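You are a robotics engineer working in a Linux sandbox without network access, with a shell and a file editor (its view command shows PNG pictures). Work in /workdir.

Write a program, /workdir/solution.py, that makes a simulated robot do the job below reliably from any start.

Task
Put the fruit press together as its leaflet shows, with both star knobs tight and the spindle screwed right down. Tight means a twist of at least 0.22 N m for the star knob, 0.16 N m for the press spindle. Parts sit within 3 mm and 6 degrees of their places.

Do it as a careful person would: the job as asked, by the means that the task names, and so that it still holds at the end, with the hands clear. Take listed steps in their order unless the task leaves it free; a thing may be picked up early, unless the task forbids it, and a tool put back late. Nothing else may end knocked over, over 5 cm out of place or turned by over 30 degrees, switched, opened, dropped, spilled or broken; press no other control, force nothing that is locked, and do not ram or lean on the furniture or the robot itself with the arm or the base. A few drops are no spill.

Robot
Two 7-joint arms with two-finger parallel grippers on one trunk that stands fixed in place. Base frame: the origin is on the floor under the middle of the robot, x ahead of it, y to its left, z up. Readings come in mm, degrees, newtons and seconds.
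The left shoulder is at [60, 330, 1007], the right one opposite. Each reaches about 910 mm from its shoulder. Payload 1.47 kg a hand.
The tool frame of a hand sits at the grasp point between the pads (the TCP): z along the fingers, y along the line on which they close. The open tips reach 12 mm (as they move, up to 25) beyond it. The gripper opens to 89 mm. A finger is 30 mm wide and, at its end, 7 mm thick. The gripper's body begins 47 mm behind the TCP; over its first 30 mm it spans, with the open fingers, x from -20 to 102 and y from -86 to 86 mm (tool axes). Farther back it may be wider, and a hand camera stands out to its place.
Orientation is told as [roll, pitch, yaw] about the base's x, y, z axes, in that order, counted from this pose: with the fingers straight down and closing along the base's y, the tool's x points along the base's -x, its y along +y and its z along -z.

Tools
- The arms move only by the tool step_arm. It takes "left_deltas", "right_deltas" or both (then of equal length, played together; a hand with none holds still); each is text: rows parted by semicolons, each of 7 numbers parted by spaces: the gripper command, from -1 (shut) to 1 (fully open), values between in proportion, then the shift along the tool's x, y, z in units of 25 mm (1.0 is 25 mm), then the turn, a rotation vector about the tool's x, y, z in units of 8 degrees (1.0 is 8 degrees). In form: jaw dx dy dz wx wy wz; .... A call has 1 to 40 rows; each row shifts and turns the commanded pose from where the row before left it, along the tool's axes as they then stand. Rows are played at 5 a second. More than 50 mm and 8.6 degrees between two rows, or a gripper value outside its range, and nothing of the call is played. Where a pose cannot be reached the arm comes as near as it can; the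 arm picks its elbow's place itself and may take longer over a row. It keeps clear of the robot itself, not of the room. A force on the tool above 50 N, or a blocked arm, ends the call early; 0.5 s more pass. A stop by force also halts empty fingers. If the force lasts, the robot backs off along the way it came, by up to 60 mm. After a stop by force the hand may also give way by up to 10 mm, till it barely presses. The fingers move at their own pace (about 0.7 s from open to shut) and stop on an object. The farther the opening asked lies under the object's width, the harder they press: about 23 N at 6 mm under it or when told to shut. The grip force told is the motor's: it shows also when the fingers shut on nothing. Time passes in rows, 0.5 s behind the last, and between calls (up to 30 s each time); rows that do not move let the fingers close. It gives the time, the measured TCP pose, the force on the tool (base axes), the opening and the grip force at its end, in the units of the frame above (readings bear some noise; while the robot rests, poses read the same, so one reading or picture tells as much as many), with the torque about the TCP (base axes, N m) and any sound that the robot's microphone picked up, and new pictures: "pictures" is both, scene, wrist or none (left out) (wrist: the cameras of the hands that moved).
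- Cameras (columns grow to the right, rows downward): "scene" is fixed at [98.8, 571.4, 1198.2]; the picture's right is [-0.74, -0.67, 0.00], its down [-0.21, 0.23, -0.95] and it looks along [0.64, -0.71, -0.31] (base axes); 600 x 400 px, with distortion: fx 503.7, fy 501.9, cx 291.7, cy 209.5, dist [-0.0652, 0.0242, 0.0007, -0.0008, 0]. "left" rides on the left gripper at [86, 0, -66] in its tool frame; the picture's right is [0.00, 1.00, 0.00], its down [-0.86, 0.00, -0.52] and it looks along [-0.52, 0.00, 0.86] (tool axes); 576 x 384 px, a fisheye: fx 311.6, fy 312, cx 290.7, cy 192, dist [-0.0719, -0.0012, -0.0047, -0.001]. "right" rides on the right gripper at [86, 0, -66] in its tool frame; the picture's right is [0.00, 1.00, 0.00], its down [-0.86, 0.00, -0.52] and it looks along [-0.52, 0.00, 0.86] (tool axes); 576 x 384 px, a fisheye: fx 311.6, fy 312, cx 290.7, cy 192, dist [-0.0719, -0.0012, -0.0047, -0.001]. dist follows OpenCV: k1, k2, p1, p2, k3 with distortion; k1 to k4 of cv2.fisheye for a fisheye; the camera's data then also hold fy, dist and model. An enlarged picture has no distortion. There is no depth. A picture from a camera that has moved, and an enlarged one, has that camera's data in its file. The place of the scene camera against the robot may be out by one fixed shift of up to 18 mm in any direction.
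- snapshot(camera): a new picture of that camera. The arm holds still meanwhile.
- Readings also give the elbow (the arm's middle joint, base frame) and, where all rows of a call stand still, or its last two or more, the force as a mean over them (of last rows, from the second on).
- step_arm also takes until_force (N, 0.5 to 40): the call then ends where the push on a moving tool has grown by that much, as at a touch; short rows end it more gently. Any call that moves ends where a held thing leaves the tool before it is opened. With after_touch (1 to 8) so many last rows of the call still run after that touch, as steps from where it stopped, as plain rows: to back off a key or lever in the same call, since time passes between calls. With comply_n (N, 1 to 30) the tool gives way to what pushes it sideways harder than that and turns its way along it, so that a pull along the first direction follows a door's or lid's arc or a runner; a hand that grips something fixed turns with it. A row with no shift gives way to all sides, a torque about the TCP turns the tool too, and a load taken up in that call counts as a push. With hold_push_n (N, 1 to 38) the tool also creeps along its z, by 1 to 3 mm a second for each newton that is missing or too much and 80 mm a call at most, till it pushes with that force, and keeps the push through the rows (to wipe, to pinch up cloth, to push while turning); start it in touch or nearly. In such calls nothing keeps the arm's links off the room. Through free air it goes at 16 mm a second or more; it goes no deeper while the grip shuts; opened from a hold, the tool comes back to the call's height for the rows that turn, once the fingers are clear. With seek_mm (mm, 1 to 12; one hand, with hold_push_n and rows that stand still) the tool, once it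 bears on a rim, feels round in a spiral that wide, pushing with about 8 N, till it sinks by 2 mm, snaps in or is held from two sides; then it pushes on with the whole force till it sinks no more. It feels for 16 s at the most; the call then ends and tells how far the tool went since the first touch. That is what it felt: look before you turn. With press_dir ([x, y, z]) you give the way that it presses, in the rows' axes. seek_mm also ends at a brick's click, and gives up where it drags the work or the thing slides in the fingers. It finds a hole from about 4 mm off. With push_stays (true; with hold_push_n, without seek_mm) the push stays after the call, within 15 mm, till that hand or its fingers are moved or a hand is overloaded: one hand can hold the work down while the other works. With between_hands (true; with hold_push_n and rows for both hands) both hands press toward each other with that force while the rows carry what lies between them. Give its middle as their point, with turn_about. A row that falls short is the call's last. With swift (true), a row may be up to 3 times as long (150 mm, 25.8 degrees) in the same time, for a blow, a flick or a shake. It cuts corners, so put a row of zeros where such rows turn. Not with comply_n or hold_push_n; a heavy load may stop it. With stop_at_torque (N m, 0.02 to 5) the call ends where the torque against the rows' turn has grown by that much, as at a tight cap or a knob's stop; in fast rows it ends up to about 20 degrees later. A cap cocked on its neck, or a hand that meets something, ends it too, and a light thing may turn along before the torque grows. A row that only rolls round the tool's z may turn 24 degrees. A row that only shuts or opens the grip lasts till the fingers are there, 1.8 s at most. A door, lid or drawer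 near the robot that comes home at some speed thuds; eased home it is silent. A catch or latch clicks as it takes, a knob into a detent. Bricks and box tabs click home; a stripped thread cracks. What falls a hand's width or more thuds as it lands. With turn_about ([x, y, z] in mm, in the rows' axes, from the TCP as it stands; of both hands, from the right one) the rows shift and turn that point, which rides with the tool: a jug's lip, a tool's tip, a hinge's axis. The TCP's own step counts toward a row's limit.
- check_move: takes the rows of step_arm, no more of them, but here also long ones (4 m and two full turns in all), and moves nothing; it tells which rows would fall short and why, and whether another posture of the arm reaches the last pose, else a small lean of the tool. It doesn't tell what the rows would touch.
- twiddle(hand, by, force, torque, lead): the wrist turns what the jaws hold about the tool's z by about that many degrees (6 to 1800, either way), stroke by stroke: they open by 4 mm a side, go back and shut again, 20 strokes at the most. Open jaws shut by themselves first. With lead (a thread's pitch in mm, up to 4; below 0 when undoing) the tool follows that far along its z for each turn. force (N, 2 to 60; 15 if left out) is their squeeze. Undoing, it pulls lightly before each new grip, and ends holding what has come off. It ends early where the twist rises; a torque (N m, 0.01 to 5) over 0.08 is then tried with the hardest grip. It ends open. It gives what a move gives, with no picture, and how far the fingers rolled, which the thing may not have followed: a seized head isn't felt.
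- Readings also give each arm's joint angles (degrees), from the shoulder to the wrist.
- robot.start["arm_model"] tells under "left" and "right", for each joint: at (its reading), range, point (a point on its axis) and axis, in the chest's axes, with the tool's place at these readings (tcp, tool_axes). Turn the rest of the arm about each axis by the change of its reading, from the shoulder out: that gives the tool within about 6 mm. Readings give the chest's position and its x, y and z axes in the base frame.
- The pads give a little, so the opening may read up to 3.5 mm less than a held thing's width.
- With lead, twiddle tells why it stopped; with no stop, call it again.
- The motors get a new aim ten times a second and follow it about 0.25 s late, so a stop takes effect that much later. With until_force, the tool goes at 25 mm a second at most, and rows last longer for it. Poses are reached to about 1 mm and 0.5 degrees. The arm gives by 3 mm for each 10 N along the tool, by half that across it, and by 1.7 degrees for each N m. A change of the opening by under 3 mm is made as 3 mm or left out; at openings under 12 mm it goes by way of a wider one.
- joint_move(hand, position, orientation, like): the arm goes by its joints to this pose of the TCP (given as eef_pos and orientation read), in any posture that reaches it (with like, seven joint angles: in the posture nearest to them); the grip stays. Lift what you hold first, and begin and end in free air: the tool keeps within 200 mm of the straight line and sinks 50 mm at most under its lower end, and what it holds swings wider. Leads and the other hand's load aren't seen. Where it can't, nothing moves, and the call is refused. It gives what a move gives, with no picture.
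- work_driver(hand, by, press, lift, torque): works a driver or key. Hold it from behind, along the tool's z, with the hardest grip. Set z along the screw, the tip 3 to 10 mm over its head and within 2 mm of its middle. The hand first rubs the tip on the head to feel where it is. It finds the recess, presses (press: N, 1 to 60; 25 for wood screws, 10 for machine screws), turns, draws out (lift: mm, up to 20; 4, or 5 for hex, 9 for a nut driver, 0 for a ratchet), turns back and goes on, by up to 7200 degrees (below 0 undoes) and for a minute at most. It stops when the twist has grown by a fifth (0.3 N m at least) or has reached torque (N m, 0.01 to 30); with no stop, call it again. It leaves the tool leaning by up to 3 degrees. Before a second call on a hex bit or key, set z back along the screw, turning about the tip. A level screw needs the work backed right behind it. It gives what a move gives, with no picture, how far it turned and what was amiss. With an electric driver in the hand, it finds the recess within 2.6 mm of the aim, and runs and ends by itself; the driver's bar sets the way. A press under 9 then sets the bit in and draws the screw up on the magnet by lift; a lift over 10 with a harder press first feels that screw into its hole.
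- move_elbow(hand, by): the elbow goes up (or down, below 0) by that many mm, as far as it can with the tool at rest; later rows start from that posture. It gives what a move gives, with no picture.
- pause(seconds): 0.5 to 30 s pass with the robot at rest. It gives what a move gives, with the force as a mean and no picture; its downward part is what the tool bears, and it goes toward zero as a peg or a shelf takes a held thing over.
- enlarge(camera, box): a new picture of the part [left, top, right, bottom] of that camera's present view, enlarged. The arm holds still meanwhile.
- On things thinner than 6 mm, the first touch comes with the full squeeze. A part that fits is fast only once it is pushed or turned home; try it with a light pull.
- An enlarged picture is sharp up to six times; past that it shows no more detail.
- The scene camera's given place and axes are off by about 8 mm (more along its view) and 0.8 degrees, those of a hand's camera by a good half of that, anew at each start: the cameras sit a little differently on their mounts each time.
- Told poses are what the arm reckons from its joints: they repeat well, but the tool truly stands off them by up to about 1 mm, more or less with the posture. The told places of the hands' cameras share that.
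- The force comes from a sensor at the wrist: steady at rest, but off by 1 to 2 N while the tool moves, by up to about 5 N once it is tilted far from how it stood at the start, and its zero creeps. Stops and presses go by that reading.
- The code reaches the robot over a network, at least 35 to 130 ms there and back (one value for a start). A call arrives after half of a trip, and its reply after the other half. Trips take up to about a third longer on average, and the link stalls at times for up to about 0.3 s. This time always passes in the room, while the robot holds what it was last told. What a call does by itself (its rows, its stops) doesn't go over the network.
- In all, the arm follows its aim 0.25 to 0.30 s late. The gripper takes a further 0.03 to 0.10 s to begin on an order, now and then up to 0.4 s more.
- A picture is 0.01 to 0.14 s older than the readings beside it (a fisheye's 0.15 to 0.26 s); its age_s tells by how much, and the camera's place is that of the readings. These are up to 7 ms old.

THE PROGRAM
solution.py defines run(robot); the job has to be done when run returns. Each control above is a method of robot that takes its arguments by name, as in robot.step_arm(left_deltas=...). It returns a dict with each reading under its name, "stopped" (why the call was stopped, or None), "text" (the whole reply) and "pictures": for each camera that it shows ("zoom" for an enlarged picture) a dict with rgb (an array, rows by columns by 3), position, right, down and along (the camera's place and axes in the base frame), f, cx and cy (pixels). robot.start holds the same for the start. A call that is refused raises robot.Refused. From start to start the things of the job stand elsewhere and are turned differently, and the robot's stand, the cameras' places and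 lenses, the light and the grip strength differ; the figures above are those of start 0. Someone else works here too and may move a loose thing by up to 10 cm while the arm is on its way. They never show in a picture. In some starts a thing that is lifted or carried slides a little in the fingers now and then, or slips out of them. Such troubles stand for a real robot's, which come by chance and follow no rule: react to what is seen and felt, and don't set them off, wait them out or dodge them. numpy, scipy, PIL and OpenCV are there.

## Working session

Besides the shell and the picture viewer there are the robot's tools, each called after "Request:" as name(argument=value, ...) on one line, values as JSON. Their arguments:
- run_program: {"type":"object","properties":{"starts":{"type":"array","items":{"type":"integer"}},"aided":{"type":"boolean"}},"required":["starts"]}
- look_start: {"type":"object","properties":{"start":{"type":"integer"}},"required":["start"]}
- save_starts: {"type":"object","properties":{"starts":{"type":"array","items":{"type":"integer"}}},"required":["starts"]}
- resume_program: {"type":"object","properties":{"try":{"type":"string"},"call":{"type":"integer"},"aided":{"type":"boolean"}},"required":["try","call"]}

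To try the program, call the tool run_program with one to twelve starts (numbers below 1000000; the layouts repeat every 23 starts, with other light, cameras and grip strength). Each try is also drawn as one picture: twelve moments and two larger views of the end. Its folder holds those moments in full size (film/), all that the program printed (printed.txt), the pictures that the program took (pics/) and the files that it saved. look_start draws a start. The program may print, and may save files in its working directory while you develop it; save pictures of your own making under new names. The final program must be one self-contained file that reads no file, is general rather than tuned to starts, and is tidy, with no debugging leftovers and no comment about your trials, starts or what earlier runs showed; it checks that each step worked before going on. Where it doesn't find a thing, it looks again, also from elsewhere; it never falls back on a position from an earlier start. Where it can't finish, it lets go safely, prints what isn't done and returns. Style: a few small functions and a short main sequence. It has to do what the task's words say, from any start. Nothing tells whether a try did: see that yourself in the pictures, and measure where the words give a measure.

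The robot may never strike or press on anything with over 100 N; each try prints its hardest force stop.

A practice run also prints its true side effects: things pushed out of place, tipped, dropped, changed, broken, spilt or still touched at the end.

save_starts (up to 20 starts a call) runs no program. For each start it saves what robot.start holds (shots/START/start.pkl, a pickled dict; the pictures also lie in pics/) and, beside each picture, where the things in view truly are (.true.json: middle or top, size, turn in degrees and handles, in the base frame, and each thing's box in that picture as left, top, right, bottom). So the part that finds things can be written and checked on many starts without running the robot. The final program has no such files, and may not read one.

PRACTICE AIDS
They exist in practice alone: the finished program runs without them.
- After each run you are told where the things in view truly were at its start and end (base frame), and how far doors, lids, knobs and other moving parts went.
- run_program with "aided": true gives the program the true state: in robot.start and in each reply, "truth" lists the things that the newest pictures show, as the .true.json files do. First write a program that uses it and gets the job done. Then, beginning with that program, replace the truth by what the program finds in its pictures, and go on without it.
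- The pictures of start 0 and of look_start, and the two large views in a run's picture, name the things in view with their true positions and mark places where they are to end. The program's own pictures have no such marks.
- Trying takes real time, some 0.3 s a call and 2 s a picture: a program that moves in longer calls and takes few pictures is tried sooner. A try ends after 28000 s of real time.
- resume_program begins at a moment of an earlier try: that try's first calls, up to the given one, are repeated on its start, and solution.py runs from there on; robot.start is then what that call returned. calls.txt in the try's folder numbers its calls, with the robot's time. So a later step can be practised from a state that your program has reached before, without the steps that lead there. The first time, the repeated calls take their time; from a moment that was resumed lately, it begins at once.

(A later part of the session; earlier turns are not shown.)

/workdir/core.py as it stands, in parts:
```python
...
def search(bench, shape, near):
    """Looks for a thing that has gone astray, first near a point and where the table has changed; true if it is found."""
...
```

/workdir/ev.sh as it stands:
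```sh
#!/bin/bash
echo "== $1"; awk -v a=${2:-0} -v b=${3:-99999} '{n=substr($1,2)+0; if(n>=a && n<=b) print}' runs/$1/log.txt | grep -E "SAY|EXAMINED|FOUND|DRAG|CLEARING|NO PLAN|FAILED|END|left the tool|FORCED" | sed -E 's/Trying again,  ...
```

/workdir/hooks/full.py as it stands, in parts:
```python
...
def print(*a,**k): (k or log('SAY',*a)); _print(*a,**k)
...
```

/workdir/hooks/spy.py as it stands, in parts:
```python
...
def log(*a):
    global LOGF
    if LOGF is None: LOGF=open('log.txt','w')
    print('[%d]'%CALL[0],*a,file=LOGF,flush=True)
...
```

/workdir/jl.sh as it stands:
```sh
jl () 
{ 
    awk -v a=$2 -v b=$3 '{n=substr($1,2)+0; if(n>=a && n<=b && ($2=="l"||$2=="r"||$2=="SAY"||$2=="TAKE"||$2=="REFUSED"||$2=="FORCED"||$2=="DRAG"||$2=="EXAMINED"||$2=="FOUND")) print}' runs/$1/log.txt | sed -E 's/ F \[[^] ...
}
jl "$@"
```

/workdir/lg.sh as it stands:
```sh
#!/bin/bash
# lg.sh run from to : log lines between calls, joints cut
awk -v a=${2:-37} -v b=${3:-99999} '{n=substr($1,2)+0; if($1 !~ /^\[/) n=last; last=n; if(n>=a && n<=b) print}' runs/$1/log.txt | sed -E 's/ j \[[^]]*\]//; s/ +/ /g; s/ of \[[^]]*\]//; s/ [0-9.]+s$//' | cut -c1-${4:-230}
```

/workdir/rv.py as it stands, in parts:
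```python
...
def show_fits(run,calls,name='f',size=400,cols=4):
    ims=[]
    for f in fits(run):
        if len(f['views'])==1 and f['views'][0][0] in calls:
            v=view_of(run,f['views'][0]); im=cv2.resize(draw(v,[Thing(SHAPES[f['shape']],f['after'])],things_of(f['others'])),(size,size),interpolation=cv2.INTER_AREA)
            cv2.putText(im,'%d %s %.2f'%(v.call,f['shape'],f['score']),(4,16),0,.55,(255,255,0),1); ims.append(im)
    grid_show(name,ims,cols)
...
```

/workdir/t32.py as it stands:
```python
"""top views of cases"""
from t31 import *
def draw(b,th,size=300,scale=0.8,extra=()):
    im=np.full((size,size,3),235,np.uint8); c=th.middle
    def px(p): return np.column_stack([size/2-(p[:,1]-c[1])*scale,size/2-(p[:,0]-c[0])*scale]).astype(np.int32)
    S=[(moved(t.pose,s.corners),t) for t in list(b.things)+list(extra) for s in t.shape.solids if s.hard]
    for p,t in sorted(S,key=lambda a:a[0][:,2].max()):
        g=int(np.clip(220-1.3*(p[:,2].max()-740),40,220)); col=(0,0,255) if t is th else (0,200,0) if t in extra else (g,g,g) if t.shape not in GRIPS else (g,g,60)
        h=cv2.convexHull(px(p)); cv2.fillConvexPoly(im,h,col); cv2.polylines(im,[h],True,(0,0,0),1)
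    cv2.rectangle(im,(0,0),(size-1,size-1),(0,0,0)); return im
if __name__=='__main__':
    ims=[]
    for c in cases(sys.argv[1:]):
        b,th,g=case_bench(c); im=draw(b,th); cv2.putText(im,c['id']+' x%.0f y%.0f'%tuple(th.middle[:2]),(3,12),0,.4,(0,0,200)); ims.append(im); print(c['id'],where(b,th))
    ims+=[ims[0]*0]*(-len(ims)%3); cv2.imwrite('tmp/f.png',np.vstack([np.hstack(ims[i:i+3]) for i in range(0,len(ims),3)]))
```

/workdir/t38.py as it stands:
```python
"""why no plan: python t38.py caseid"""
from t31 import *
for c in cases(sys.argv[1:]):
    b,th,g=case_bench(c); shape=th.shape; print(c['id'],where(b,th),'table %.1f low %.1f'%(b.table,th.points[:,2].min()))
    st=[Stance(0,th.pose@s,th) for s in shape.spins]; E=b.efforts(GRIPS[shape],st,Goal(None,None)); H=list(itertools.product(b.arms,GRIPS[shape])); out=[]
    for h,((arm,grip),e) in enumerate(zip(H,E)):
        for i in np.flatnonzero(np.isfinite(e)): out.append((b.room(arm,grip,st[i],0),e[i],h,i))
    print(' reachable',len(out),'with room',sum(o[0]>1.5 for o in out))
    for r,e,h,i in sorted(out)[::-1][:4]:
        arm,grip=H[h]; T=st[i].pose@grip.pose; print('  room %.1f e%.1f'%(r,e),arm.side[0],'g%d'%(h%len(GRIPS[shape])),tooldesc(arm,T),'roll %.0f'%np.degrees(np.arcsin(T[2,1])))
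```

```bash
cd /workdir && cat t13.py rv.py t42.py t28.py sv.py | cut -c1-260
```

```text
"""offline planner test with fallen things"""
from data import *
import sys
Wd=pickle.load(open('tmp/worlds.pkl','rb'))
SH=dict(base=BASE,rack=RACK,leaflet=LEAFLET,hoop=HOOP,plate=PLATE,beam=BEAM,sleeve=SLEEVE,knob=KNOB,spindle=SPINDLE,stand=STAND,stave=STAVE)
class R: pass
def mk(s,dy=0):
    r=R(); r.start=pickle.load(open(f'shots/{s}/start.pkl','rb')); b=Bench(r)
    b.things=[Thing(SH[k.rstrip('0123456789')],shift(y=dy)@p) for k,p in Wd[s].items()]; return b
def tooldesc(arm,t): return '(%.0f %.0f %.0f) lean%.0f h%.0f rel%.0f %s'%(*t[:3,3],angle_between(t[:3,2],-UP),bearing(t[:3,2]),wrapped(bearing(t[:3,2])-bearing(t[:3,3]-arm.shoulder)),'camup' if t[2,0]>=0 else 'CAMLOW')
def desc(p):
    g=p.grip
    return '%s g%d w%d take %s c%.1f | put %s c%.1f %s'%(p.arm.side[0],[x is g for x in GRIPS[p.take.thing.shape]].index(True),g.width,tooldesc(p.arm,p.take.pose@g.pose),p.take.cost%40,tooldesc(p.arm,p.put.pose@g.pose),p.put.cost,'' if p.goal.host else 'STATIO
def do(b,name,shape,goal,show=True):
    for n in range(6):
        t=time.time(); p=b.plan(b.all(shape),goal,[])
        if show or not p or p.goal is not goal or n: print(name.ljust(6),desc(p) if p else 'NONE','%.1fs'%(time.time()-t),flush=True)
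        if not p: th=b.all(shape)[0]; break
        th=p.take.thing; th.pose=p.put.pose; th.astray=True; b.active=p.arm
        if p.goal is goal: break
    th.pose=goal.pose; th.fitted=True
    return n+1 if p else 0
def goals(b):
    H=b.all(BASE)[0]; B=H.pose
    return [(str(a),STAVE,Goal(H,B@turn('z',a)@shift(60,0,27)@turn('z',90),112,19,(0,5,9,14))) for a in [0,-60,60,-30,-90,-120,30,-150,90,120,150,180]]+[
     ('hoop',HOOP,Goal(H,B@shift(z=113),40,14,(0,5,9))),('plate',PLATE,Goal(H,B@shift(z=46),105,85)),
     *[('sleeve',SLEEVE,Goal(H,B@shift(0,y,100),106,92)) for y in(-118,118)],('beam',BEAM,Goal(H,B@shift(z=160)@turn('z',90),46,32)),
     *[('knob',KNOB,Goal(H,B@shift(0,y,191),18,0,(0,),60)) for y in(118,-118)],('spind',SPINDLE,Goal(H,B@shift(z=152),52,36,(0,),int(os.environ.get('SW',60))))]
import os
if __name__=='__main__':
  for s in map(int,sys.argv[1:]):
    b=mk(s); print('start',s,b.all(BASE)[0].pose[:3,3])
    for name,shape,goal in goals(b): do(b,name,shape,goal,name in('30','spind'))
"""replay views of a run"""
from ba import *
import json,glob
SHAPES={s.name:s for s in list(globals().values()) if isinstance(s,Shape) and s is not FULL_RACK}
def things_of(d):
    out=[]
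    for n,p,f in d: t=Thing(SHAPES[n],p); t.fitted=f; out.append(t)
    return out
@lru_cache(None)
def picmap(run):
    calls=[int(l.split()[0]) for l in open(run+'/calls.txt') if 'enlarge' in l]
    files=sorted(glob.glob(run+'/pics/*_zoom.png'),key=lambda f:int(f.split('/')[-1].split('_')[0]))
    if '/018_' in run:
        for l in open(run+'/log.txt'):
            if '] REFUSED' in l: k=int(l[1:l.index(']')]); calls=[c+(c>=k) for c in calls]
    return dict(zip(calls[::-1],files[::-1]))
def view_of(run,rec,mount=None):
    call,side,tool,width,m=rec; p=dev.load(picmap(run)[call]); a=FA(); a.side=side; a.pose=tool; a.width=width; a.mount=m if mount is None else mount
    v=View(p,a); v.call=call; return v
def fits(run): return pickle.load(open(run+'/fits.pkl','rb'))
def survey_of(run):
    W=pickle.load(open(run+'/world.pkl','rb')); F=fits(run)
    return W,[view_of(run,r,W['arms'][r[1]]['mount']) for r in F[0]['views']]
class R: pass
def bench_of(W,things=True):
    r=R(); r.start=pickle.load(open('shots/0/start.pkl','rb')); b=Bench(r); b.table=W['table']
    if things: b.things=things_of(W['things'])
    return b
def show_fits(run,calls,name='f',size=400,cols=4):
    ims=[]
    for f in fits(run):
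        if len(f['views'])==1 and f['views'][0][0] in calls:
            v=view_of(run,f['views'][0]); im=cv2.resize(draw(v,[Thing(SHAPES[f['shape']],f['after'])],things_of(f['others'])),(size,size),interpolation=cv2.INTER_AREA)
            cv2.putText(im,'%d %s %.2f'%(v.call,f['shape'],f['score']),(4,16),0,.55,(255,255,0),1); ims.append(im)
    grid_show(name,ims,cols)
def grid_show(name,ims,cols=4):
    cols=min(cols,len(ims)); ims=ims+[np.zeros_like(ims[0])]*(-len(ims)%cols)
    dev.show(name,np.vstack([np.hstack(ims[i:i+cols]) for i in range(0,len(ims),cols)]))
"""spindle plans with the press complete, random lying poses"""
from t31 import *
W2=pickle.load(open('tmp/worlds2.pkl','rb')); rng=np.random.default_rng(int(sys.argv[1])); word=sys.argv[2]
def staged(s,word):
    b=rv.bench_of(W2[s]); b.things[0].pose[2,3]=b.table
    for name,shape,goal in goals(b):
        if shape is SPINDLE: goal=goal._replace(swing=0)
        if name==word: return b,shape,goal
        th=b.all(shape)[0]; th.pose=raised(goal.pose,-9*(shape is KNOB)); th.fitted=True
def legs(b,th,goal):
    for n in range(5):
        p=b.plan([th],goal,[])
        if not p: return 'X'
        th.pose=p.put.pose; b.active=p.arm
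        if p.goal is goal: return str(n+1)
    return 'L'
if __name__=='__main__':
  for s in list(W2)[int(sys.argv[1])::2]:
    b,shape,goal=staged(s,word); th=b.all(shape)[0]; p0=th.pose; t0=time.time(); msg='%d y%.0f %s (%.0f,%.0f) %s |'%(s,b.things[0].pose[1,3],'up' if is_upright(p0) else 'ly',*p0[:2,3],legs(b,th,goal))
    for k in range(int(sys.argv[3])):
        while True:
            rest=RESTS[shape][rng.integers(len(RESTS[shape]))]; th.pose=shift(rng.uniform(510,800),rng.uniform(-550,300),b.table)@turn('z',rng.uniform(0,360))@rest
            if b.gap(raised(th.pose,5),shape.boxes,0,th)>3 and norm((th.middle-b.things[0].middle)[:2])>100: break
        m=th.middle; d=b.freedom(th.points,th).min(); h=bearing(th.pose[:,2]); r=legs(b,th,goal); msg+=' '+r+('(%.0f,%.0f,f%.0f,h%.0f)'%(*m[:2],d,h) if r=='X' else '')
    print(msg,'%.0fs'%(time.time()-t0),flush=True)
"""examine on recorded close views: python t28.py part nparts [filter…]; writes tmp/ex/<run>_<idx>.pkl"""
from sv import *
import os; os.makedirs('tmp/ex',exist_ok=True)
k,n=int(sys.argv[1]),int(sys.argv[2]); flt=sys.argv[3:]; jobs=[]
for f in sorted(glob.glob('runs/01[789]_*/searches.pkl')+glob.glob('runs/0[2-9]*/searches.pkl')):
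    run=f.split('/')[1]; last=[]
    for i,c in enumerate(searches(run)):
        if np.ptp(c['area'],axis=0)[0]>110 or (flt and not any(x in '%s:%d:%s'%(run,i,c['shape']) for x in flt)): continue
        p=np.mean(c['area'],axis=0)
        if sum(s==c['shape'] and norm(p-q)<12 for s,q in last)>=1 and not flt: continue
        last.append((c['shape'],p)); jobs.append((run,i,c))
for run,i,c in jobs[k::n]:
        shape=SHAPES[c['shape']]; b=bench_of(c); close=views_of('runs/'+run,c['views']); t0=time.time(); p=np.r_[np.mean(c['area'],axis=0),760]
        core.DEBUG.clear(); R_=sorted(readings(b,close,shape,p),key=lambda r:-r[0]); D=core.DEBUG
        pickle.dump([(l,s,sh,bo,t.pose) for l,s,sh,bo,t in D],open('tmp/ex/%s_%d.pkl'%(run,i),'wb'))
        tr=[t for t in c['truth'] if norm(np.array(t['centre'][:2])-p[:2])<75]
        s='%s %s:%d'%(shape.name[-5:],run[2:].replace('_start','s'),i)
        if R_:
            sc,th=R_[0]; d=[x for x in D if x[4] is th][0]; s+=' L%.2f S%.2f%s %s u%.2f'%(d[0],d[1],'=' if d[3] else '/',','.join('%.0f'%v for v in th.middle),th.pose[2,2])
            up=lambda t:abs(t.pose[:3,2]@th.pose[:3,2]) if shape in(STAVE,SLEEVE,HOOP) else t.pose[:3,2]@th.pose[:3,2]
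            far=[x for x in D if norm(x[4].middle-th.middle)>4 or up(x[4])<.98]
            if far: x=max(far,key=lambda x:x[1]+x[3]); s+=' next L%.2f S%.2f u%.1f'%(x[0],x[1],x[4].pose[2,2])
            if tr: t=min(tr,key=lambda t:norm(th.middle-t['centre'])); s+=' ERR %.1f t%.0f/%.0f'%(norm(th.middle-t['centre']),angle_between(th.pose[:3,2],UP),t['tilt'])
        elif tr: s+=' MISSED'
        print(s,flush=True)
"""searches of a run: python sv.py run:idx[,idx] ... shows the views"""
from t21 import *
def searches(run): return pickle.load(open('runs/'+run+'/searches.pkl','rb'))
def pic(v,size,tag=''):
    im=cv2.resize((255*(v.rgb/255.)**.8).astype(np.uint8),(size,size),interpolation=cv2.INTER_AREA); cv2.putText(im,tag,(3,14),0,.45,(255,255,0),1); return im
if __name__=='__main__':
    ims=[]
    for a in sys.argv[1:]:
        run,ids=a.split(':'); S=searches(run)
        for i in ids.split(','):
            for r in S[int(i)]['views'][:4]: ims.append(pic(view_of('runs/'+run,r),300,run[4:]+':'+i))
    grid_show('f',ims,4)
```

```bash
cd /workdir && export OMP_NUM_THREADS=1 OPENBLAS_NUM_THREADS=1; python t38.py 019.0:454 019.4:672 019.1:608; python t32.py 019.0:454 019.4:672 019.4:620 019.1:608 019.9:633 019.0:392; ./jl.sh 019_start4 620 645 200; ./jl.sh 019_start0 392 399 200
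```

```text
019.0:454 sbeam (590 31 14) up[0. 0. 1.] h0 n12 table 739.5 low 740.2
 reachable 127 with room 0
  room 0.3 e1.3 r g28 (588 -291 772) lean40 h89 rel85 camup roll 0
  room 0.3 e0.8 r g30 (588 -291 772) lean40 h89 rel85 CAMLOW roll -0
  room 0.2 e1.4 r g32 (588 -293 770) lean55 h89 rel85 camup roll 0
  room 0.2 e1.1 r g24 (588 -287 772) lean20 h89 rel84 camup roll 0
019.1:608 plate (804 527 32) up[0.  0.9 0.5] h-14 n12 table 738.8 low 738.8
 reachable 0 with room 0
019.4:672 sbeam (673 118 27) up[0. 0. 1.] h138 n12 table 737.7 low 753.5
 reachable 44 with room 0
  room 0.9 e1.3 l g33 (591 -25 790) lean55 h48 rel82 camup roll 0
  room 0.0 e4.1 r g49 (635 24 792) lean40 h48 rel17 CAMLOW roll -0
  room 0.0 e3.8 r g27 (595 -21 791) lean20 h48 rel18 CAMLOW roll -0
  room 0.0 e3.5 r g45 (638 28 791) lean20 h48 rel17 CAMLOW roll -0
019.0:392 sbeam (580 33 14) up[0. 0. 1.] h0 n12
019.0:454 sbeam (590 31 14) up[0. 0. 1.] h0 n12
019.1:608 plate (804 527 32) up[0.  0.9 0.5] h-14 n12
019.4:620 sbeam (562 67 17) up[0. 1. 0.] h175 n12
019.4:672 sbeam (673 118 27) up[0. 0. 1.] h138 n12
019.9:633 sbeam (675 69 143) up[0. 0. 1.] h-0 n12
[620] EXAMINED 05 [561 16 756] up [00 10 00]
[620] FOUND truth ([562, 17, 758], 90, -95)
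[620] TAKE crossbeam r g57 w22 take (560 -42 776) lean40 h85 CAMLOW c6 | put (706 6 909) lean90 h-40 CAMLOW c4 gap0 
[621] l t1379 14 [620 539 1077] [-0 24 179] w 0 j [40 16 -72 99 32 57 -42]
[622] l t1381 1 [620 540 1078] [0 24 -179] w 0 j [-28 6 4 100 12 52 -29]
[623] r t1385 15 [558 -54 844] [0 -39 85] w 31 j [-2 24 24 118 52 35 71]
[625] r t1386 4 [559 -53 831] [-0 -40 85] w 31 j [-3 26 24 117 53 34 69]
[626] r t1389 9 {'until_force': 6} [559 -39 775] [0 -39 85] w 31 j [-1 34 25 115 55 28 64]
[627] r t1390 1 [559 -39 775] [0 -39 85] w 22 j [-1 34 25 115 55 28 64]
[628] r t1392 5 [559 -39 800] [0 -39 85] w 22 j [-0 31 24 116 54 30 68]
[629] r t1400 31 [705 4 955] [90 0 -130] w 22 j [49 59 -3 64 -89 86 32]
[632] r t1401 2 [708 4 955] [89 0 -129] w 22 j [48 59 -3 63 -89 86 32]
[633] r t1402 1 {'until_force': 6} [708 5 948] [89 0 -129] w 22 j [48 60 -3 63 -89 86 33]
[634] r t1405 16 {'until_force': 5} [708 5 925] [91 -1 -129] w 22 j [49 63 -4 61 -90 86 33] stopped in row 12 (right hand): the force on the tool changed by as much as was asked; the commanded pose no
[635] r t1408 1 {'hold_push_n': 6, 'seek_mm': 4} [707 5 918] [93 -2 -129] w 22 j [50 65 -5 61 -91 87 33] the right tool went since the first touch: [-0, 0, -9] stopped in row 1 (right hand): it sank a
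[636] r t1409 5 [706 5 922] [91 -5 -129] w 22 j [50 63 -5 63 -90 86 31]
[636] SAY Trying again, as the right arm fell short
[637] r t1412 19 [684 9 938] [87 -3 -129] w 26 j [51 56 -4 70 -87 85 32] stops so far: 1 stopped in row 7 (right hand): the arm was blocked; the commanded pose is now the measured one
[637] SAY Trying again, as the right arm was stopped: stopped in row 7 (right hand): the arm was blocked; the commanded pose is now the measured one
[638] r t1417 17 [523 109 990] [0 48 -169] w 22 j [40 13 10 111 -68 33 90] stops so far: 1
[640] r t1418 2 [522 110 990] [0 50 -169] w 22 j [41 13 9 111 -70 33 93] stops so far: 1
[641] r t1421 7 {'until_force': 6} [522 109 941] [-0 50 -170] w 22 j [42 17 8 113 -80 31 104] stops so far: 1
[642] r t1422 4 {'until_force': 5} [521 110 932] [0 50 -169] w 22 j [42 18 7 113 -81 31 105] stops so far: 1
[643] r t1424 1 [521 110 932] [0 50 -169] w 31 j [42 18 7 113 -81 31 105] stops so far: 1
[644] r t1426 7 [506 107 1000] [0 50 -169] w 31 j [41 10 10 114 -69 34 93] stops so far: 1
[645] SAY Trying again, as the crossbeam is not where it was
[392] EXAMINED 03 [580 -167 753] up [00 00 10]
[392] FOUND truth ([580, -167, 754], 0, 87)
[392] TAKE crossbeam r g14 w36 take (581 -155 772) lean40 h-93 c7 | put (725 -212 932) lean40 h90 c1 gap0 
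[393] r t884 14 [580 -156 826] [0 39 87] w 52 j [-103 -72 107 85 29 79 100]
[395] r t886 4 [580 -154 811] [0 39 87] w 52 j [-103 -73 108 84 30 78 100]
[396] r t889 7 {'until_force': 6} [581 -155 772] [0 40 87] w 52 j [-104 -77 110 84 32 76 102]
[397] r t890 1 [581 -155 772] [0 40 87] w 36 j [-104 -77 110 84 32 76 102]
[398] r t892 5 [582 -155 797] [0 40 87] w 0 j [-104 -75 109 84 31 78 101] stopped in row 5 (right hand): the held thing left the tool; the commanded pose is now the measured one
[398] SAY Trying again, as the crossbeam slipped out of the fingers
[399] r t892 8 [582 -155 810] [0 40 87] w 0 j [-103 -74 108 84 30 79 100] stopped in row 1 (right hand): the held thing left the tool; the commanded pose is now the measured one
```

View /workdir/tmp/f.png

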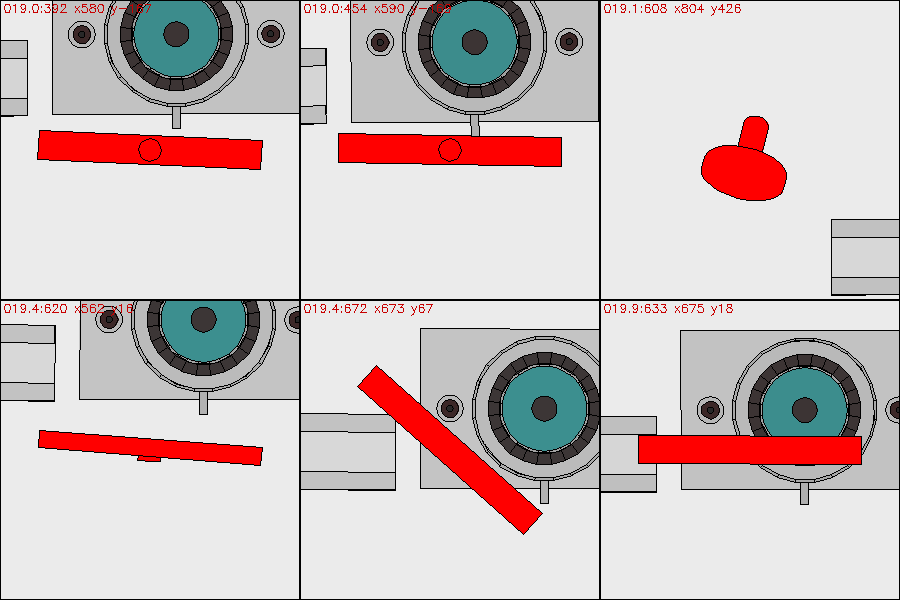

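```bash
cd /workdir && export OMP_NUM_THREADS=1 OPENBLAS_NUM_THREADS=1; ./ev.sh 019_start1 480 | cut -c1-150; ./lg.sh 019_start1 608 614 200 | grep -v GUESS; ./lg.sh 019_start4 629 645 210 | cut -c1-210; cat runs/019_start4/printed.txt | tail -5 | cut -c1-300; ls runs/019_start4
```

```text
== 019_start1
[486] EXAMINED 0.28 [526 36 772] up [0.00 0.87 -0.48]
[494] EXAMINED 0.21 [790 461 773] up [0.00 0.87 -0.48]
[502] EXAMINED 0.24 [798 461 774] up [0.00 0.87 -0.48]
[502] NOT FOUND truth ([841, 467, 772], 119, 41) ([803, 427, 772], 119, 14) ([803, 426, 772], 119, 11)
[558] EXAMINED 0.35 [537 -39 793] up [0.66 0.75 -0.02]
[568] EXAMINED 0.00 None
[584] EXAMINED 0.32 [518 -114 778] up [0.00 0.87 -0.48]
[598] EXAMINED 0.31 [538 -31 792] up [-0.65 0.76 -0.03]
[608] EXAMINED 0.86 [804 425 772] up [0.00 0.87 -0.48]
[608] FOUND truth ([803, 426, 772], 119, 11)
[608] NO PLAN for pressing plate [804 426 772]
[608] CLEARING None 0s
[608] DRAG press pressing plate from [804 425 772] by [-200 0 0] left (799 429 866) lean20 h8 
[661] EXAMINED 0.24 [797 444 772] up [0.00 0.87 -0.48]
[669] EXAMINED 0.20 [771 479 825] up [-0.54 0.82 0.21]
[685] EXAMINED 0.26 [521 -83 785] up [0.00 0.87 -0.48]
[695] EXAMINED 0.30 [534 -40 786] up [-0.33 0.93 -0.15]
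[709] EXAMINED 0.21 [535 28 800] up [0.06 0.96 0.26]
[709] NOT FOUND truth ([814, 420, 772], 119, 6)
[757] EXAMINED 0.34 [536 -32 792] up [-0.58 0.81 -0.11]
[773] EXAMINED 0.35 [537 -40 801] up [0.63 0.78 -0.04]
[787] EXAMINED 0.30 [514 -119 774] up [0.00 0.87 -0.48]
[797] EXAMINED 0.18 [767 478 825] up [0.46 -0.73 0.51]
[805] EXAMINED 0.25 [796 443 778] up [0.00 0.87 -0.48]
[805] NOT FOUND truth ([814, 420, 772], 119, 6)
[805] STEP FAILED pressing plate a pressing plate could not be found
[805] END real 5116 rss 461 cpu 670
[608] fit pressing plate pics 602 4 at [768.3 434.9 791.5] step [-1.8 -1.8 3.8 -0.0 -0.0 -4.1] score 0.82 share 1.00
[608] fit pressing plate pics 602 4 at [768.4 434.9 791.5] step [-0.0 -0.0 0.0 -0.0 -0.0 -0.0] score 0.82 share 1.00
[608] EXAMINED 0.86 [804.0 425.8 772.1] up [0.00 0.87 -0.48]
[608] FOUND truth ([803.0, 426.0, 772.0], 119, 11.0)
[608] NO PLAN for pressing plate [804 426 772]
[608] planned in
[608] CLEARING None
[608] DRAG press pressing plate from [804.0 425.8 772.1] by [-200.0 0.0 0.0] left (799 429 866) lean20 h8 
[609] l t1441 3 [799.0 428.6 920.6] [0.2 20.0 -172.4] F [-2.1 0.7 2.0] T [-0.08 -0.21 -0.07] w 0.0
[610] l t1444 8 {'until_force': 3} [799.4 429.6 865.5] [-0.3 20.0 -172.5] F [-2.1 0.6 2.7] T [-0.08 -0.18 -0.07] w 0.0 stopped in row 8 (left hand): the force on the tool changed by as much as was ask
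[611] l t1452 34 {'hold_push_n': 4} [597.8 429.7 861.5] [-0.3 20.1 -172.5] F [-2.1 0.7 2.1] T [-0.08 -0.20 -0.08] w 0.0
[612] l t1454 5 [598.2 429.9 916.8] [-0.3 20.1 -172.5] F [-2.2 0.6 2.1] T [-0.08 -0.22 -0.07] w 0.0
[612] SAY Trying again, as the pressing plate had to be shoved into the open
[613] l t1455 5 [598.4 430.1 1008.1] [-0.3 20.0 -172.5] F [-2.2 0.7 2.1] T [-0.08 -0.21 -0.08] w 0.0
[613] SEARCH pressing plate
[614] l t1457 5 [618.7 540.6 1079.0] [0.1 24.9 -179.5] F [-2.4 0.7 2.6] T [-0.06 -0.18 -0.06] w 0.0
[629] r t1400 31 [705.6 4.7 955.1] [90.1 0.0 -130.2] F [-0.5 0.5 -2.5] T [-0.03 0.04 -0.04] w 22.1
[630] fit crossbeam pics 630 1 at [723.2 -53.1 944.2] step [-0.9 -0.0 0.2 -0.0 -0.2 0.0] score 0.96 share 1.00
[630] truth-fit [-0.2 2.1 -0.4] tilt 0 vs 0.1 yaw 0.5
[631] fit base pics 631 1 at [726.3 -52.6 737.7] step [1.7 -1.5 0.0 0.0 0.0 0.1] score 0.83 share 0.17
[632] r t1401 2 [708.5 4.8 955.5] [89.9 0.2 -129.7] F [-0.9 0.1 -2.4] T [-0.02 0.04 0.05] w 22.1
[633] r t1402 1 {'until_force': 6} [708.5 5.1 948.0] [89.9 0.2 -129.7] F [-0.4 0.0 -2.1] T [0.01 0.09 0.02] w 22.1
[634] r t1405 16 {'until_force': 5} [708.0 5.4 925.7] [91.3 -1.1 -129.9] F [-0.7 0.1 -0.3] T [-0.43 0.01 0.04] w 22.1 stopped in row 12 (right hand): the force on the tool changed by as much as was asked; the c
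[635] r t1408 1 {'hold_push_n': 6, 'seek_mm': 4} [707.8 5.9 918.7] [93.2 -2.9 -129.7] F [0.0 0.9 0.7] T [-0.19 0.01 0.01] w 22.1 the right tool went since the first touch: [-0.3, 0.4, -9.1] stopped in row 1 (ri
[636] r t1409 5 [706.6 5.6 922.0] [91.9 -5.2 -129.2] F [9.0 4.9 -19.3] T [-0.09 0.33 0.02] w 22.1
[636] SAY Trying again, as the right arm fell short
[637] r t1412 19 [684.3 9.4 938.0] [87.4 -3.1 -129.1] F [-3.3 0.9 -1.0] T [0.26 0.16 -0.20] w 26.0 stops so far: 1 stopped in row 7 (right hand): the arm was blocked; the commanded pose is now the measured one
[637] SAY Trying again, as the right arm was stopped: stopped in row 7 (right hand): the arm was blocked; the commanded pose is now the measured one
[638] r t1417 17 [523.0 109.4 990.5] [0.3 48.8 -169.8] F [-0.2 0.4 -2.3] T [-0.02 0.00 -0.04] w 22.1 stops so far: 1
[639] fit crossbeam pics 639 1 at [539.2 123.1 933.5] step [-0.2 -0.0 -0.8 -0.1 2.4 -0.0] score 0.32 share 1.00
[639] truth-fit [-14.6 -2.1 3.5] tilt 90 vs 89.7 yaw 17.6
[640] r t1418 2 [522.1 110.8 990.3] [0.2 50.2 -169.9] F [-0.2 0.3 -2.1] T [0.00 0.02 -0.03] w 22.1 stops so far: 1
[641] r t1421 7 {'until_force': 6} [522.0 109.4 941.5] [-0.3 50.4 -170.3] F [-0.3 0.1 -2.3] T [0.00 0.00 -0.01] w 22.1 stops so far: 1
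[642] r t1422 4 {'until_force': 5} [521.5 110.3 932.2] [0.1 50.2 -169.6] F [-0.3 0.2 -2.0] T [0.01 0.02 -0.02] w 22.1 stops so far: 1
[643] r t1424 1 [521.5 110.3 932.4] [0.1 50.2 -169.6] F [-0.3 0.4 -0.1] T [-0.01 0.00 -0.04] w 31.5 stops so far: 1
[644] r t1426 7 [506.2 107.8 1000.6] [0.0 50.2 -169.7] F [-0.1 0.4 -0.3] T [-0.01 0.01 -0.03] w 31.5 stops so far: 1
[645] fit crossbeam pics 645 1 at [538.0 125.7 878.3] step [0.5 1.7 1.3 -1.0 0.3 0.2] score 0.16 share 1.00
[645] truth-fit [131.5 -45.7 -102.5] tilt 0 vs 89.1 yaw -25.3
[645] SAY Trying again, as the crossbeam is not where it was
Trying again, as the right arm fell short
Trying again, as the right arm was stopped: stopped in row 7 (right hand): the arm was blocked; the commanded pose is now the measured one
Trying again, as the crossbeam is not where it was
STEP FAILED crossbeam a crossbeam could not be brought to its place
FAIL RuntimeError('time')
calls.txt
film
film.png
fits.pkl
log.txt
pics
printed.txt
searches.pkl
solution.py
state_109.pkl
state_124.pkl
state_139.pkl
state_154.pkl
state_171.pkl
state_186.pkl
state_200.pkl
state_217.pkl
state_261.pkl
state_276.pkl
state_291.pkl
state_306.pkl
state_321.pkl
state_354.pkl
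state_368.pkl
state_38.pkl
state_397.pkl
state_437.pkl
state_452.pkl
state_496.pkl
state_53.pkl
state_534.pkl
state_550.pkl
state_566.pkl
state_582.pkl
state_620.pkl
state_672.pkl
state_95.pkl
world.pkl
```

```bash
cd /workdir && export OMP_NUM_THREADS=1 OPENBLAS_NUM_THREADS=1; python - <<'E'
from rv import *
show_fits('runs/019_start4',[630,631,639,645],'f',400,4)
E
```

```text
(no output)
```

View /workdir/tmp/f.png

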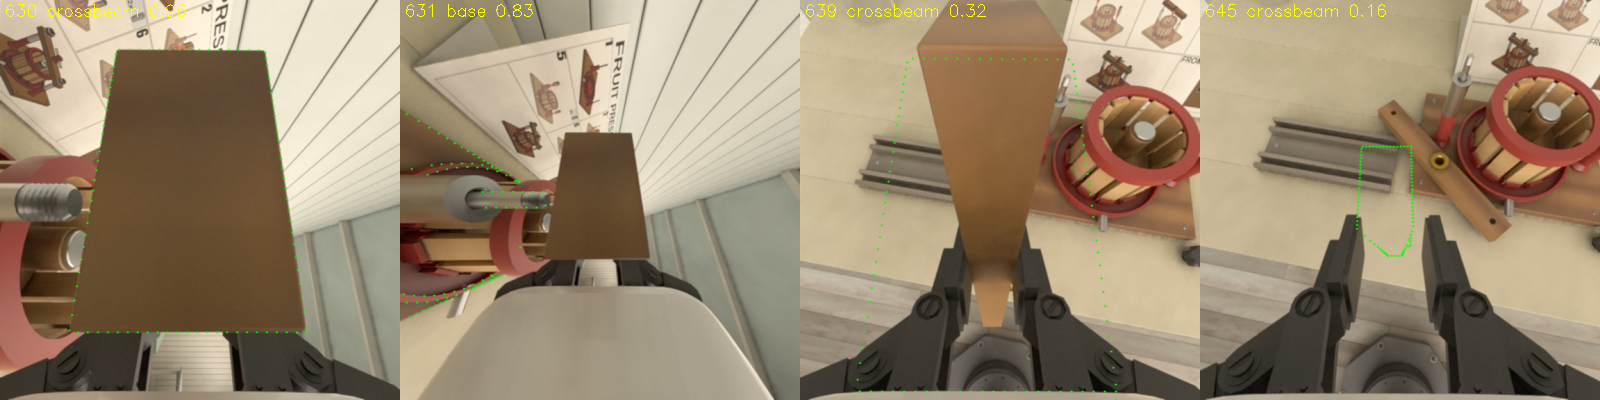

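```bash
cd /workdir && export OMP_NUM_THREADS=1 OPENBLAS_NUM_THREADS=1; cp -r src tmp/src_019; ./lg.sh 019_start4 496 534 190 | grep -v -E "GUESS|planned" | cut -c1-190 | head -50; cat t21.py | head -30 | cut -c1-220
```

```text
[496] fit pressing plate pics 490 4 at [880.9 249.7 739.3] step [-1.7 2.6 -3.3 0.0 0.0 -0.0] score 0.85 share 0.93
[496] fit pressing plate pics 490 4 at [880.9 249.7 739.3] step [-0.0 0.0 -0.0 0.0 0.0 -0.0] score 0.86 share 0.93
[496] fit pressing plate pics 490 4 at [881.0 249.7 739.2] step [-1.7 2.9 -3.3 3.1 -2.4 -0.8] score 0.88 share 0.93
[496] fit pressing plate pics 490 4 at [881.0 249.6 739.1] step [-0.0 0.0 -0.1 -0.0 0.0 0.0] score 0.88 share 0.93
[496] fit pressing plate pics 490 4 at [881.0 249.7 739.2] step [-1.2 -4.5 -1.9 0.0 0.0 0.0] score 0.85 share 0.93
[496] fit pressing plate pics 490 4 at [880.9 249.7 739.2] step [-0.0 -0.1 0.1 0.0 0.0 0.0] score 0.85 share 0.93
[496] fit pressing plate pics 490 4 at [881.1 249.6 739.2] step [-0.7 -4.5 -1.8 -1.4 -0.9 -0.3] score 0.88 share 0.93
[496] fit pressing plate pics 490 4 at [881.0 249.6 739.2] step [-0.2 -0.1 -0.0 0.0 -0.2 -0.1] score 0.87 share 0.93
[496] fit pressing plate pics 490 4 at [880.9 249.7 739.2] step [3.0 1.0 2.2 0.0 0.0 0.0] score 0.86 share 0.93
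[496] fit pressing plate pics 490 4 at [880.9 249.7 739.3] step [0.0 -0.0 0.0 0.0 0.0 0.0] score 0.85 share 0.93
[496] fit pressing plate pics 490 4 at [881.0 249.6 739.2] step [2.9 0.9 2.1 4.6 -0.2 -0.5] score 0.86 share 0.93
[496] fit pressing plate pics 490 4 at [881.1 249.6 739.2] step [0.1 0.2 0.0 -0.3 0.2 -0.2] score 0.88 share 0.93
[496] fit pressing plate pics 490 4 at [880.8 249.7 739.4] step [1.8 -0.6 -3.6 0.0 0.0 0.0] score 0.84 share 0.93
[496] fit pressing plate pics 490 4 at [880.8 249.7 739.3] step [0.0 -0.0 -0.1 0.0 0.0 0.0] score 0.85 share 0.93
[496] fit pressing plate pics 490 4 at [881.0 249.6 739.3] step [1.7 -0.3 -3.7 2.5 0.4 0.4] score 0.87 share 0.93
[496] fit pressing plate pics 490 4 at [881.0 249.6 739.2] step [0.0 -0.0 -0.0 0.1 0.0 0.1] score 0.87 share 0.93
[496] fit pressing plate pics 490 4 at [881.9 256.0 789.3] step [1.2 -10.3 -10.8 -3.6 -8.2 1.3] score 0.46 share 0.89
[496] fit pressing plate pics 490 4 at [882.0 256.3 788.6] step [0.2 0.0 -0.5 -0.1 -0.8 0.2] score 0.46 share 0.89
[496] fit pressing plate pics 490 4 at [881.1 254.8 790.5] step [-3.6 -11.1 -9.7 -5.7 -5.2 1.0] score 0.42 share 0.89
[496] fit pressing plate pics 490 4 at [881.6 255.0 789.7] step [0.2 0.3 -0.7 -0.5 -0.5 0.1] score 0.43 share 0.89
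[496] fit pressing plate pics 490 4 at [881.6 254.9 789.4] step [-4.4 -7.9 -10.5 -5.8 -3.1 0.5] score 0.42 share 0.89
[496] fit pressing plate pics 490 4 at [881.7 254.7 788.9] step [0.2 -0.1 -0.5 -0.1 0.0 0.0] score 0.43 share 0.89
[496] fit pressing plate pics 490 4 at [881.9 257.5 789.7] step [0.4 -11.7 -9.3 -7.6 -7.1 -0.3] score 0.45 share 0.89
[496] fit pressing plate pics 490 4 at [881.9 257.6 789.3] step [0.0 -0.1 -0.3 -0.3 -0.2 -0.1] score 0.45 share 0.89
[496] EXAMINED 0.90 [880.9 249.7 781.3] up [0.00 0.00 1.00]
[496] FOUND truth ([880.0, 252.0, 782.0], 0, 48.0)
[496] TAKE pressing plate l g4 w32 take (871 251 823) lean30 h-9 c8.6 | put (714 -51 867) lean30 h-0 c0.8 gap0 
[497] l t1074 4 [870.5 251.7 878.1] [-0.2 30.0 171.2] F [-0.3 0.1 1.8] T [-0.01 0.07 -0.03] w 48.1
[498] fit pressing plate pics 498 1 at [881.1 250.3 739.3] step [0.2 0.6 0.0 0.0 0.0 -0.0] score 0.87 share 0.91
[498] truth-fit [-1.1 1.7 0.7] tilt 0 vs 0.0 yaw 56.7
[499] l t1076 4 [870.3 251.4 863.2] [-0.2 30.0 171.2] F [0.2 -0.2 1.6] T [0.02 0.12 -0.02] w 48.1
[500] l t1078 7 {'until_force': 6} [871.0 252.4 822.7] [0.3 29.8 171.5] F [0.0 0.5 1.7] T [-0.06 0.11 -0.08] w 48.1
[501] l t1079 1 [871.1 252.2 823.0] [0.2 29.9 171.4] F [-0.1 0.0 1.8] T [-0.03 0.09 -0.08] w 31.9
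[502] l t1081 5 [871.3 252.4 847.5] [0.3 29.8 171.4] F [0.4 0.0 0.0] T [0.00 0.17 -0.05] w 31.9
[503] l t1089 27 [714.0 -51.3 972.0] [0.0 29.8 179.8] F [0.1 0.2 0.1] T [-0.04 0.13 -0.06] w 31.9
[504] fit pressing plate pics 504 1 at [723.7 -51.2 888.5] step [0.2 0.1 0.1 0.1 -0.6 0.1] score 0.93 share 0.88
[504] truth-fit [-0.2 1.3 0.5] tilt 0 vs 0.6 yaw 57.2
[505] fit base pics 505 1 at [724.5 -51.7 737.7] step [-0.1 -0.6 0.0 0.0 0.0 -0.0] score 0.83 share 0.56
[506] l t1090 2 [713.9 -51.8 972.0] [-0.1 30.4 179.7] F [0.4 0.5 0.3] T [-0.08 0.18 -0.08] w 31.9
[507] l t1091 2 {'until_force': 6} [714.6 -51.7 959.4] [0.3 30.7 -179.7] F [-0.2 0.2 0.4] T [-0.04 0.12 -0.06] w 31.9
[508] l t1094 33 {'until_force': 5} [713.9 -51.5 949.2] [0.7 30.5 -179.8] F [-0.3 0.3 1.9] T [-0.07 0.07 -0.05] w 31.9 stopped in row 7 (left hand): the force on the tool changed by as much 
[509] l t1111 1 {'hold_push_n': 6, 'seek_mm': 4} [713.8 -50.9 947.3] [1.1 30.6 -178.3] F [0.5 0.6 6.3] T [-0.28 -0.01 -0.02] w 31.9 the left tool went since the first touch: [0.3, 1.0, -2.1]
[510] l t1112 4 [713.4 -51.0 966.5] [0.1 30.1 -177.8] F [-0.2 0.0 -0.5] T [-0.01 0.04 -0.04] w 31.9
[511] l t1113 2 [714.0 -50.9 972.3] [0.4 30.5 179.7] F [-0.3 0.4 0.1] T [-0.06 0.09 -0.07] w 31.9
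[512] fit pressing plate pics 512 1 at [721.2 -52.7 889.2] step [1.3 0.0 -0.1 -0.8 -3.2 -0.5] score 0.90 share 0.88
[512] truth-fit [0.6 1.9 0.8] tilt 3 vs 3.2 yaw 59.6
[513] fit base pics 513 1 at [724.3 -52.0 737.7] step [-0.3 -0.8 0.0 0.0 0.0 -0.1] score 0.91 share 0.55
[514] l t1114 2 [713.2 -52.2 971.6] [-0.8 33.5 179.5] F [0.1 0.6 0.0] T [-0.08 0.13 -0.08] w 31.9
[515] l t1116 2 {'until_force': 6} [712.4 -51.7 958.1] [-0.8 33.5 179.5] F [0.2 0.2 -0.3] T [-0.03 0.13 -0.05] w 31.9
[516] l t1117 32 {'until_force': 5} [713.1 -52.0 948.3] [-1.1 33.8 179.3] F [-0.4 0.5 1.6] T [-0.14 0.03 -0.06] w 31.9 stopped in row 7 (left hand): the force on the tool changed by as much 
"""fallen finder on the cases"""
from rv import *
import sys,time,core
np.set_printoptions(suppress=True,linewidth=200)
WH={}
def views_of(run,recs):
    if run not in WH:
        W,vs=survey_of(run); WH[run]={s:np.median([v.table_tones(740) for v in vs if v.arm.side==s],axis=0) for s in('left','right')}
    vs=[view_of(run,r) for r in recs]
    for v in vs: v.arm.table_tones=WH[run][v.arm.side]
    return vs
def coarse(v,k):
    rgb=cv2.resize(v.rgb,None,fx=k,fy=k,interpolation=cv2.INTER_AREA); k=len(rgb)/len(v.rgb)
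    return View(dict(rgb=rgb,f=v.f*k,cx=(v.centre[0]+.5)*k-.5,cy=(v.centre[1]+.5)*k-.5),v.arm)
if __name__=='__main__':
  for a in sys.argv[1:]:
    run='runs/'+a.split(':')[0]
    for i,c in enumerate(pickle.load(open(run+'/cases.pkl','rb'))):
        if not c.get('close') or (':' in a and str(i) not in a.split(':')[1].split(',')): continue
        shape=SHAPES[c['shape']]; b=bench_of(c); wide=views_of(run,c['wide']); close=views_of(run,c['close']); t0=time.time(); tc=np.array(c['truth']['centre'])
        if '016' in run: close=[coarse(v,(shape.radius+25)/(shape.radius+90)) for v in close]
        g=guesses(b,wide,shape,around(moved(c['last'],shape.middle),280)); t1=time.time(); tried=[]
        for s,p,r in g:
            m=moved(p@r,shape.middle)
            if all(norm(m[:2]-o[:2])>45 for _,o in tried): tried.append((s,m))
        print(run[5:],i,shape.name[-5:],'wide',*['%.2f:%.0f'%(s,norm((m-tc)[:2])) for s,m in tried[:3]],'%.0fs'%(t1-t0),end=' | ')
        core.look_round=lambda *a:close; th=examine(b,shape,tc+(10,10,5))
        if th: print('%.2f %.1fmm tilt %.0f vs %.0f x.up %.2f'%(fit(close,th,(.3,.3,0,0,0,0),b.things).score,norm(th.middle-tc),angle_between(th.pose[:3,2],UP),c['truth']['tilt'],th.pose[2,0]),'%.0fs'%(time.time()-t1),fl
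        else: print('NONE',flush=True)
```

```bash
cd /workdir && export OMP_NUM_THREADS=1 OPENBLAS_NUM_THREADS=1; ./lg.sh 019_start4 517 534 170 | grep -v -E "GUESS|planned" | cut -c1-170 | head -40; python - <<'E'
from rv import *
show_fits('runs/019_start4',[505,513,521,533],'f',400,4)
E
grep -c "does not go in" runs/01[6-9]*/log.txt | grep -v ":0"; grep -h "seek_mm" runs/01[6-9]*/log.txt | wc -l;  grep -h "TAKE" runs/01[6-9]*/log.txt | wc -l
```

```text
[517] l t1135 1 {'hold_push_n': 6, 'seek_mm': 6} [716.9 -56.1 947.8] [-0.6 34.2 -179.1] F [0.0 0.8 6.8] T [-0.33 0.06 -0.05] w 31.5 the left tool went since the first tou
[518] l t1136 4 [716.3 -55.5 966.1] [-1.1 33.6 -179.5] F [-0.1 0.8 0.1] T [-0.12 0.12 -0.11] w 31.5
[519] l t1137 2 [713.1 -51.6 971.5] [-1.2 33.5 179.5] F [0.2 0.1 -0.4] T [-0.01 0.11 -0.04] w 31.5
[520] fit pressing plate pics 520 1 at [720.8 -51.2 888.2] step [0.3 -0.2 0.5 0.0 -3.0 -0.1] score 0.87 share 0.87
[520] truth-fit [-0.0 2.3 1.9] tilt 3 vs 3.0 yaw 61.8
[521] fit base pics 521 1 at [724.4 -52.1 737.7] step [-0.2 -0.9 0.0 0.0 0.0 -0.0] score 0.90 share 0.50
[522] l t1139 2 [713.0 -51.7 970.6] [-1.1 36.6 178.8] F [0.1 0.4 -0.1] T [-0.05 0.14 -0.06] w 31.5
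[523] l t1140 2 {'until_force': 6} [712.1 -52.0 958.8] [-1.1 36.6 179.3] F [0.0 -0.1 -0.1] T [0.00 0.13 -0.02] w 31.5
[524] l t1142 33 {'until_force': 5} [712.1 -52.4 947.6] [-0.3 36.8 179.7] F [0.0 0.7 1.9] T [-0.15 0.17 -0.08] w 31.5 stopped in row 8 (left hand): the force on the tool 
[525] l t1159 1 {'hold_push_n': 6, 'seek_mm': 9} [717.0 -48.7 946.5] [0.0 36.4 -177.2] F [-1.3 0.2 6.1] T [-0.31 0.16 -0.09] w 31.5 the left tool went since the first tou
[526] l t1160 4 [717.6 -48.1 967.1] [-0.9 36.3 -177.8] F [-0.1 0.6 -0.2] T [-0.09 0.10 -0.08] w 31.5
[526] SAY Trying again, as the pressing plate does not go in
[527] l t1169 35 [687.7 476.6 874.4] [-0.9 36.6 149.7] F [0.4 0.6 -0.4] T [-0.03 0.14 -0.09] w 31.5
[528] fit pressing plate pics 528 1 at [695.6 472.3 792.4] step [1.3 0.0 -0.7 0.1 -2.6 0.1] score 0.83 share 0.87
[528] truth-fit [-1.2 1.7 1.6] tilt 2 vs 2.5 yaw 62.7
[529] l t1170 2 [689.3 476.3 874.0] [-0.9 39.2 149.6] F [-0.5 0.0 0.0] T [0.07 0.07 0.00] w 31.5
[530] l t1173 7 {'until_force': 6} [688.5 476.6 825.7] [-0.8 39.2 149.2] F [0.2 0.2 -0.2] T [0.04 0.13 -0.05] w 31.5
[531] l t1175 5 {'until_force': 5} [689.5 475.4 820.6] [-0.8 39.3 149.6] F [-0.1 -0.3 1.3] T [0.05 0.03 -0.06] w 31.5 stopped in row 5 (left hand): the force on the tool 
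[532] l t1176 1 [689.5 475.4 820.5] [-0.8 39.3 149.6] F [-0.1 0.1 1.3] T [0.04 0.09 -0.04] w 48.1
[533] l t1177 6 [688.9 475.0 875.7] [-1.0 38.8 149.5] F [0.3 0.5 1.4] T [-0.01 0.14 -0.09] w 48.1
[534] fit pressing plate pics 534 1 at [700.1 469.9 739.0] step [0.4 -0.1 1.8 -0.0 0.4 0.0] score 0.89 share 0.83
[534] truth-fit [-1.4 1.1 2.0] tilt 0 vs 0.4 yaw 62.0
[534] TAKE pressing plate l g5 w32 take (691 475 829) lean30 h-30 c11.1 | put (717 -44 875) lean30 h-45 c0.4 gap0 
runs/016_start7/log.txt:3
runs/017_start8/log.txt:12
runs/018_start7/log.txt:1
runs/019_start4/log.txt:1
53
753
```

View /workdir/tmp/f.png

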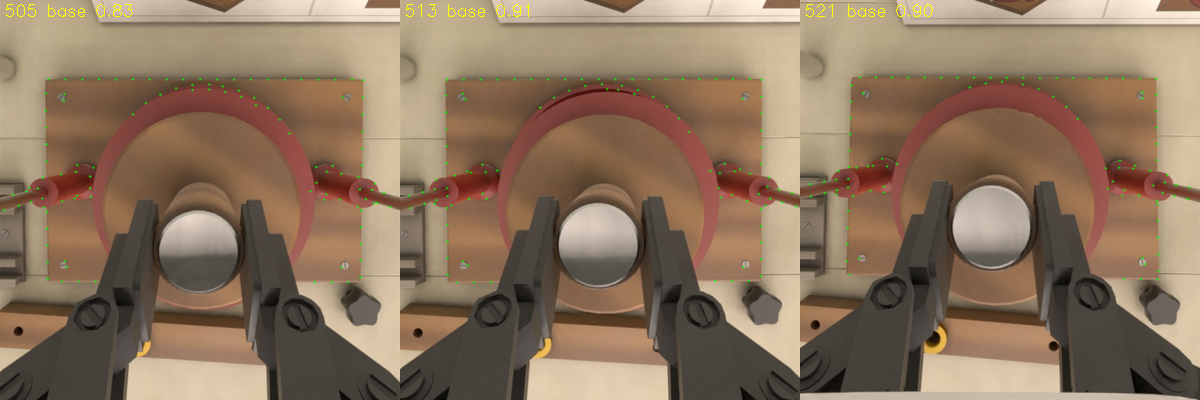

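```bash
cd /workdir && python - <<'E'
import glob,re,collections
S=collections.defaultdict(list); N=collections.Counter()
for f in sorted(glob.glob('runs/01[5-9]*/log.txt')):
    cur=None
    for l in open(f):
        if ' TAKE ' in l:
            cur=l.split()[2]; 
            if 'STATION' not in l: N[cur]+=1
        if 'seek_mm' in l:
            m=re.search(r"'seek_mm': (\d)",l); d=re.search(r'first touch: (\[[^]]*\])',l)
            S[cur].append('%s%s s%s %s %s'%(f.split('/')[1].replace('_start','.')[1:],l.split()[0],m.group(1),d and d.group(1).replace(' ',''),'SANK' if 'sank' in l else ''))
for k in N: 
    print(k,N[k],len(S[k]))
    if k not in('stave',): print('   ',*S[k][:22],sep='\n    ')
E
```

```text
pressing 54 8
   
    17.10[603] s4 [-1.7,-2.6,-17.7] SANK
    17.11[406] s4 [-1.5,-1.0,-0.5] 
    17.11[414] s6 [2.2,5.5,-5.6] SANK
    17.2[268] s4 [1.9,-4.5,0.6] 
    17.9[336] s4 [2.4,5.3,-17.9] SANK
    19.4[509] s4 [0.3,1.0,-2.1] 
    19.4[517] s6 [4.3,-4.0,-0.1] 
    19.4[525] s9 [4.4,3.7,-0.9] 
sleeve 75 13
   
    16.5[80] s4 [1.6,1.0,0.0] 
    16.7[528] s4 [-0.6,-0.9,-0.2] SANK
    17.0[330] s4 [-0.4,0.6,-49.4] SANK
    17.10[716] s4 [-1.3,-0.3,-0.1] 
    17.11[484] s4 [1.0,0.0,-75.5] 
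    17.3[324] s4 None 
    18.14[268] s4 [0.8,0.0,0.0] SANK
    19.0[325] s4 [1.1,-0.8,-0.4] 
    19.0[343] s4 None 
    19.3[492] s4 [0.5,0.2,0.0] SANK
    19.4[579] s4 None 
    19.8[697] s4 [0.2,0.3,-0.4] 
    19.9[465] s4 [-0.2,-1.2,-79.8] 
crossbeam 36 9
   
    16.1[442] s4 [-1.1,-0.1,0.0] SANK
    16.2[385] s4 [-0.3,0.4,-14.7] SANK
    17.2[336] s4 [-0.8,-1.1,-29.2] SANK
    18.13[371] s4 [-0.1,-1.2,-5.0] SANK
    18.15[350] s4 [-0.8,-0.7,-5.8] SANK
    18.2[348] s4 [-0.9,0.7,-22.1] SANK
    18.5[372] s4 [-0.1,-1.3,-13.3] SANK
    19.4[635] s4 [-0.3,0.4,-9.1] SANK
    19.9[705] s4 [0.4,-1.4,-21.9] SANK
star 64 0
   
spindle 21 0
   
stave 371 23
hoop 80 0
   
```

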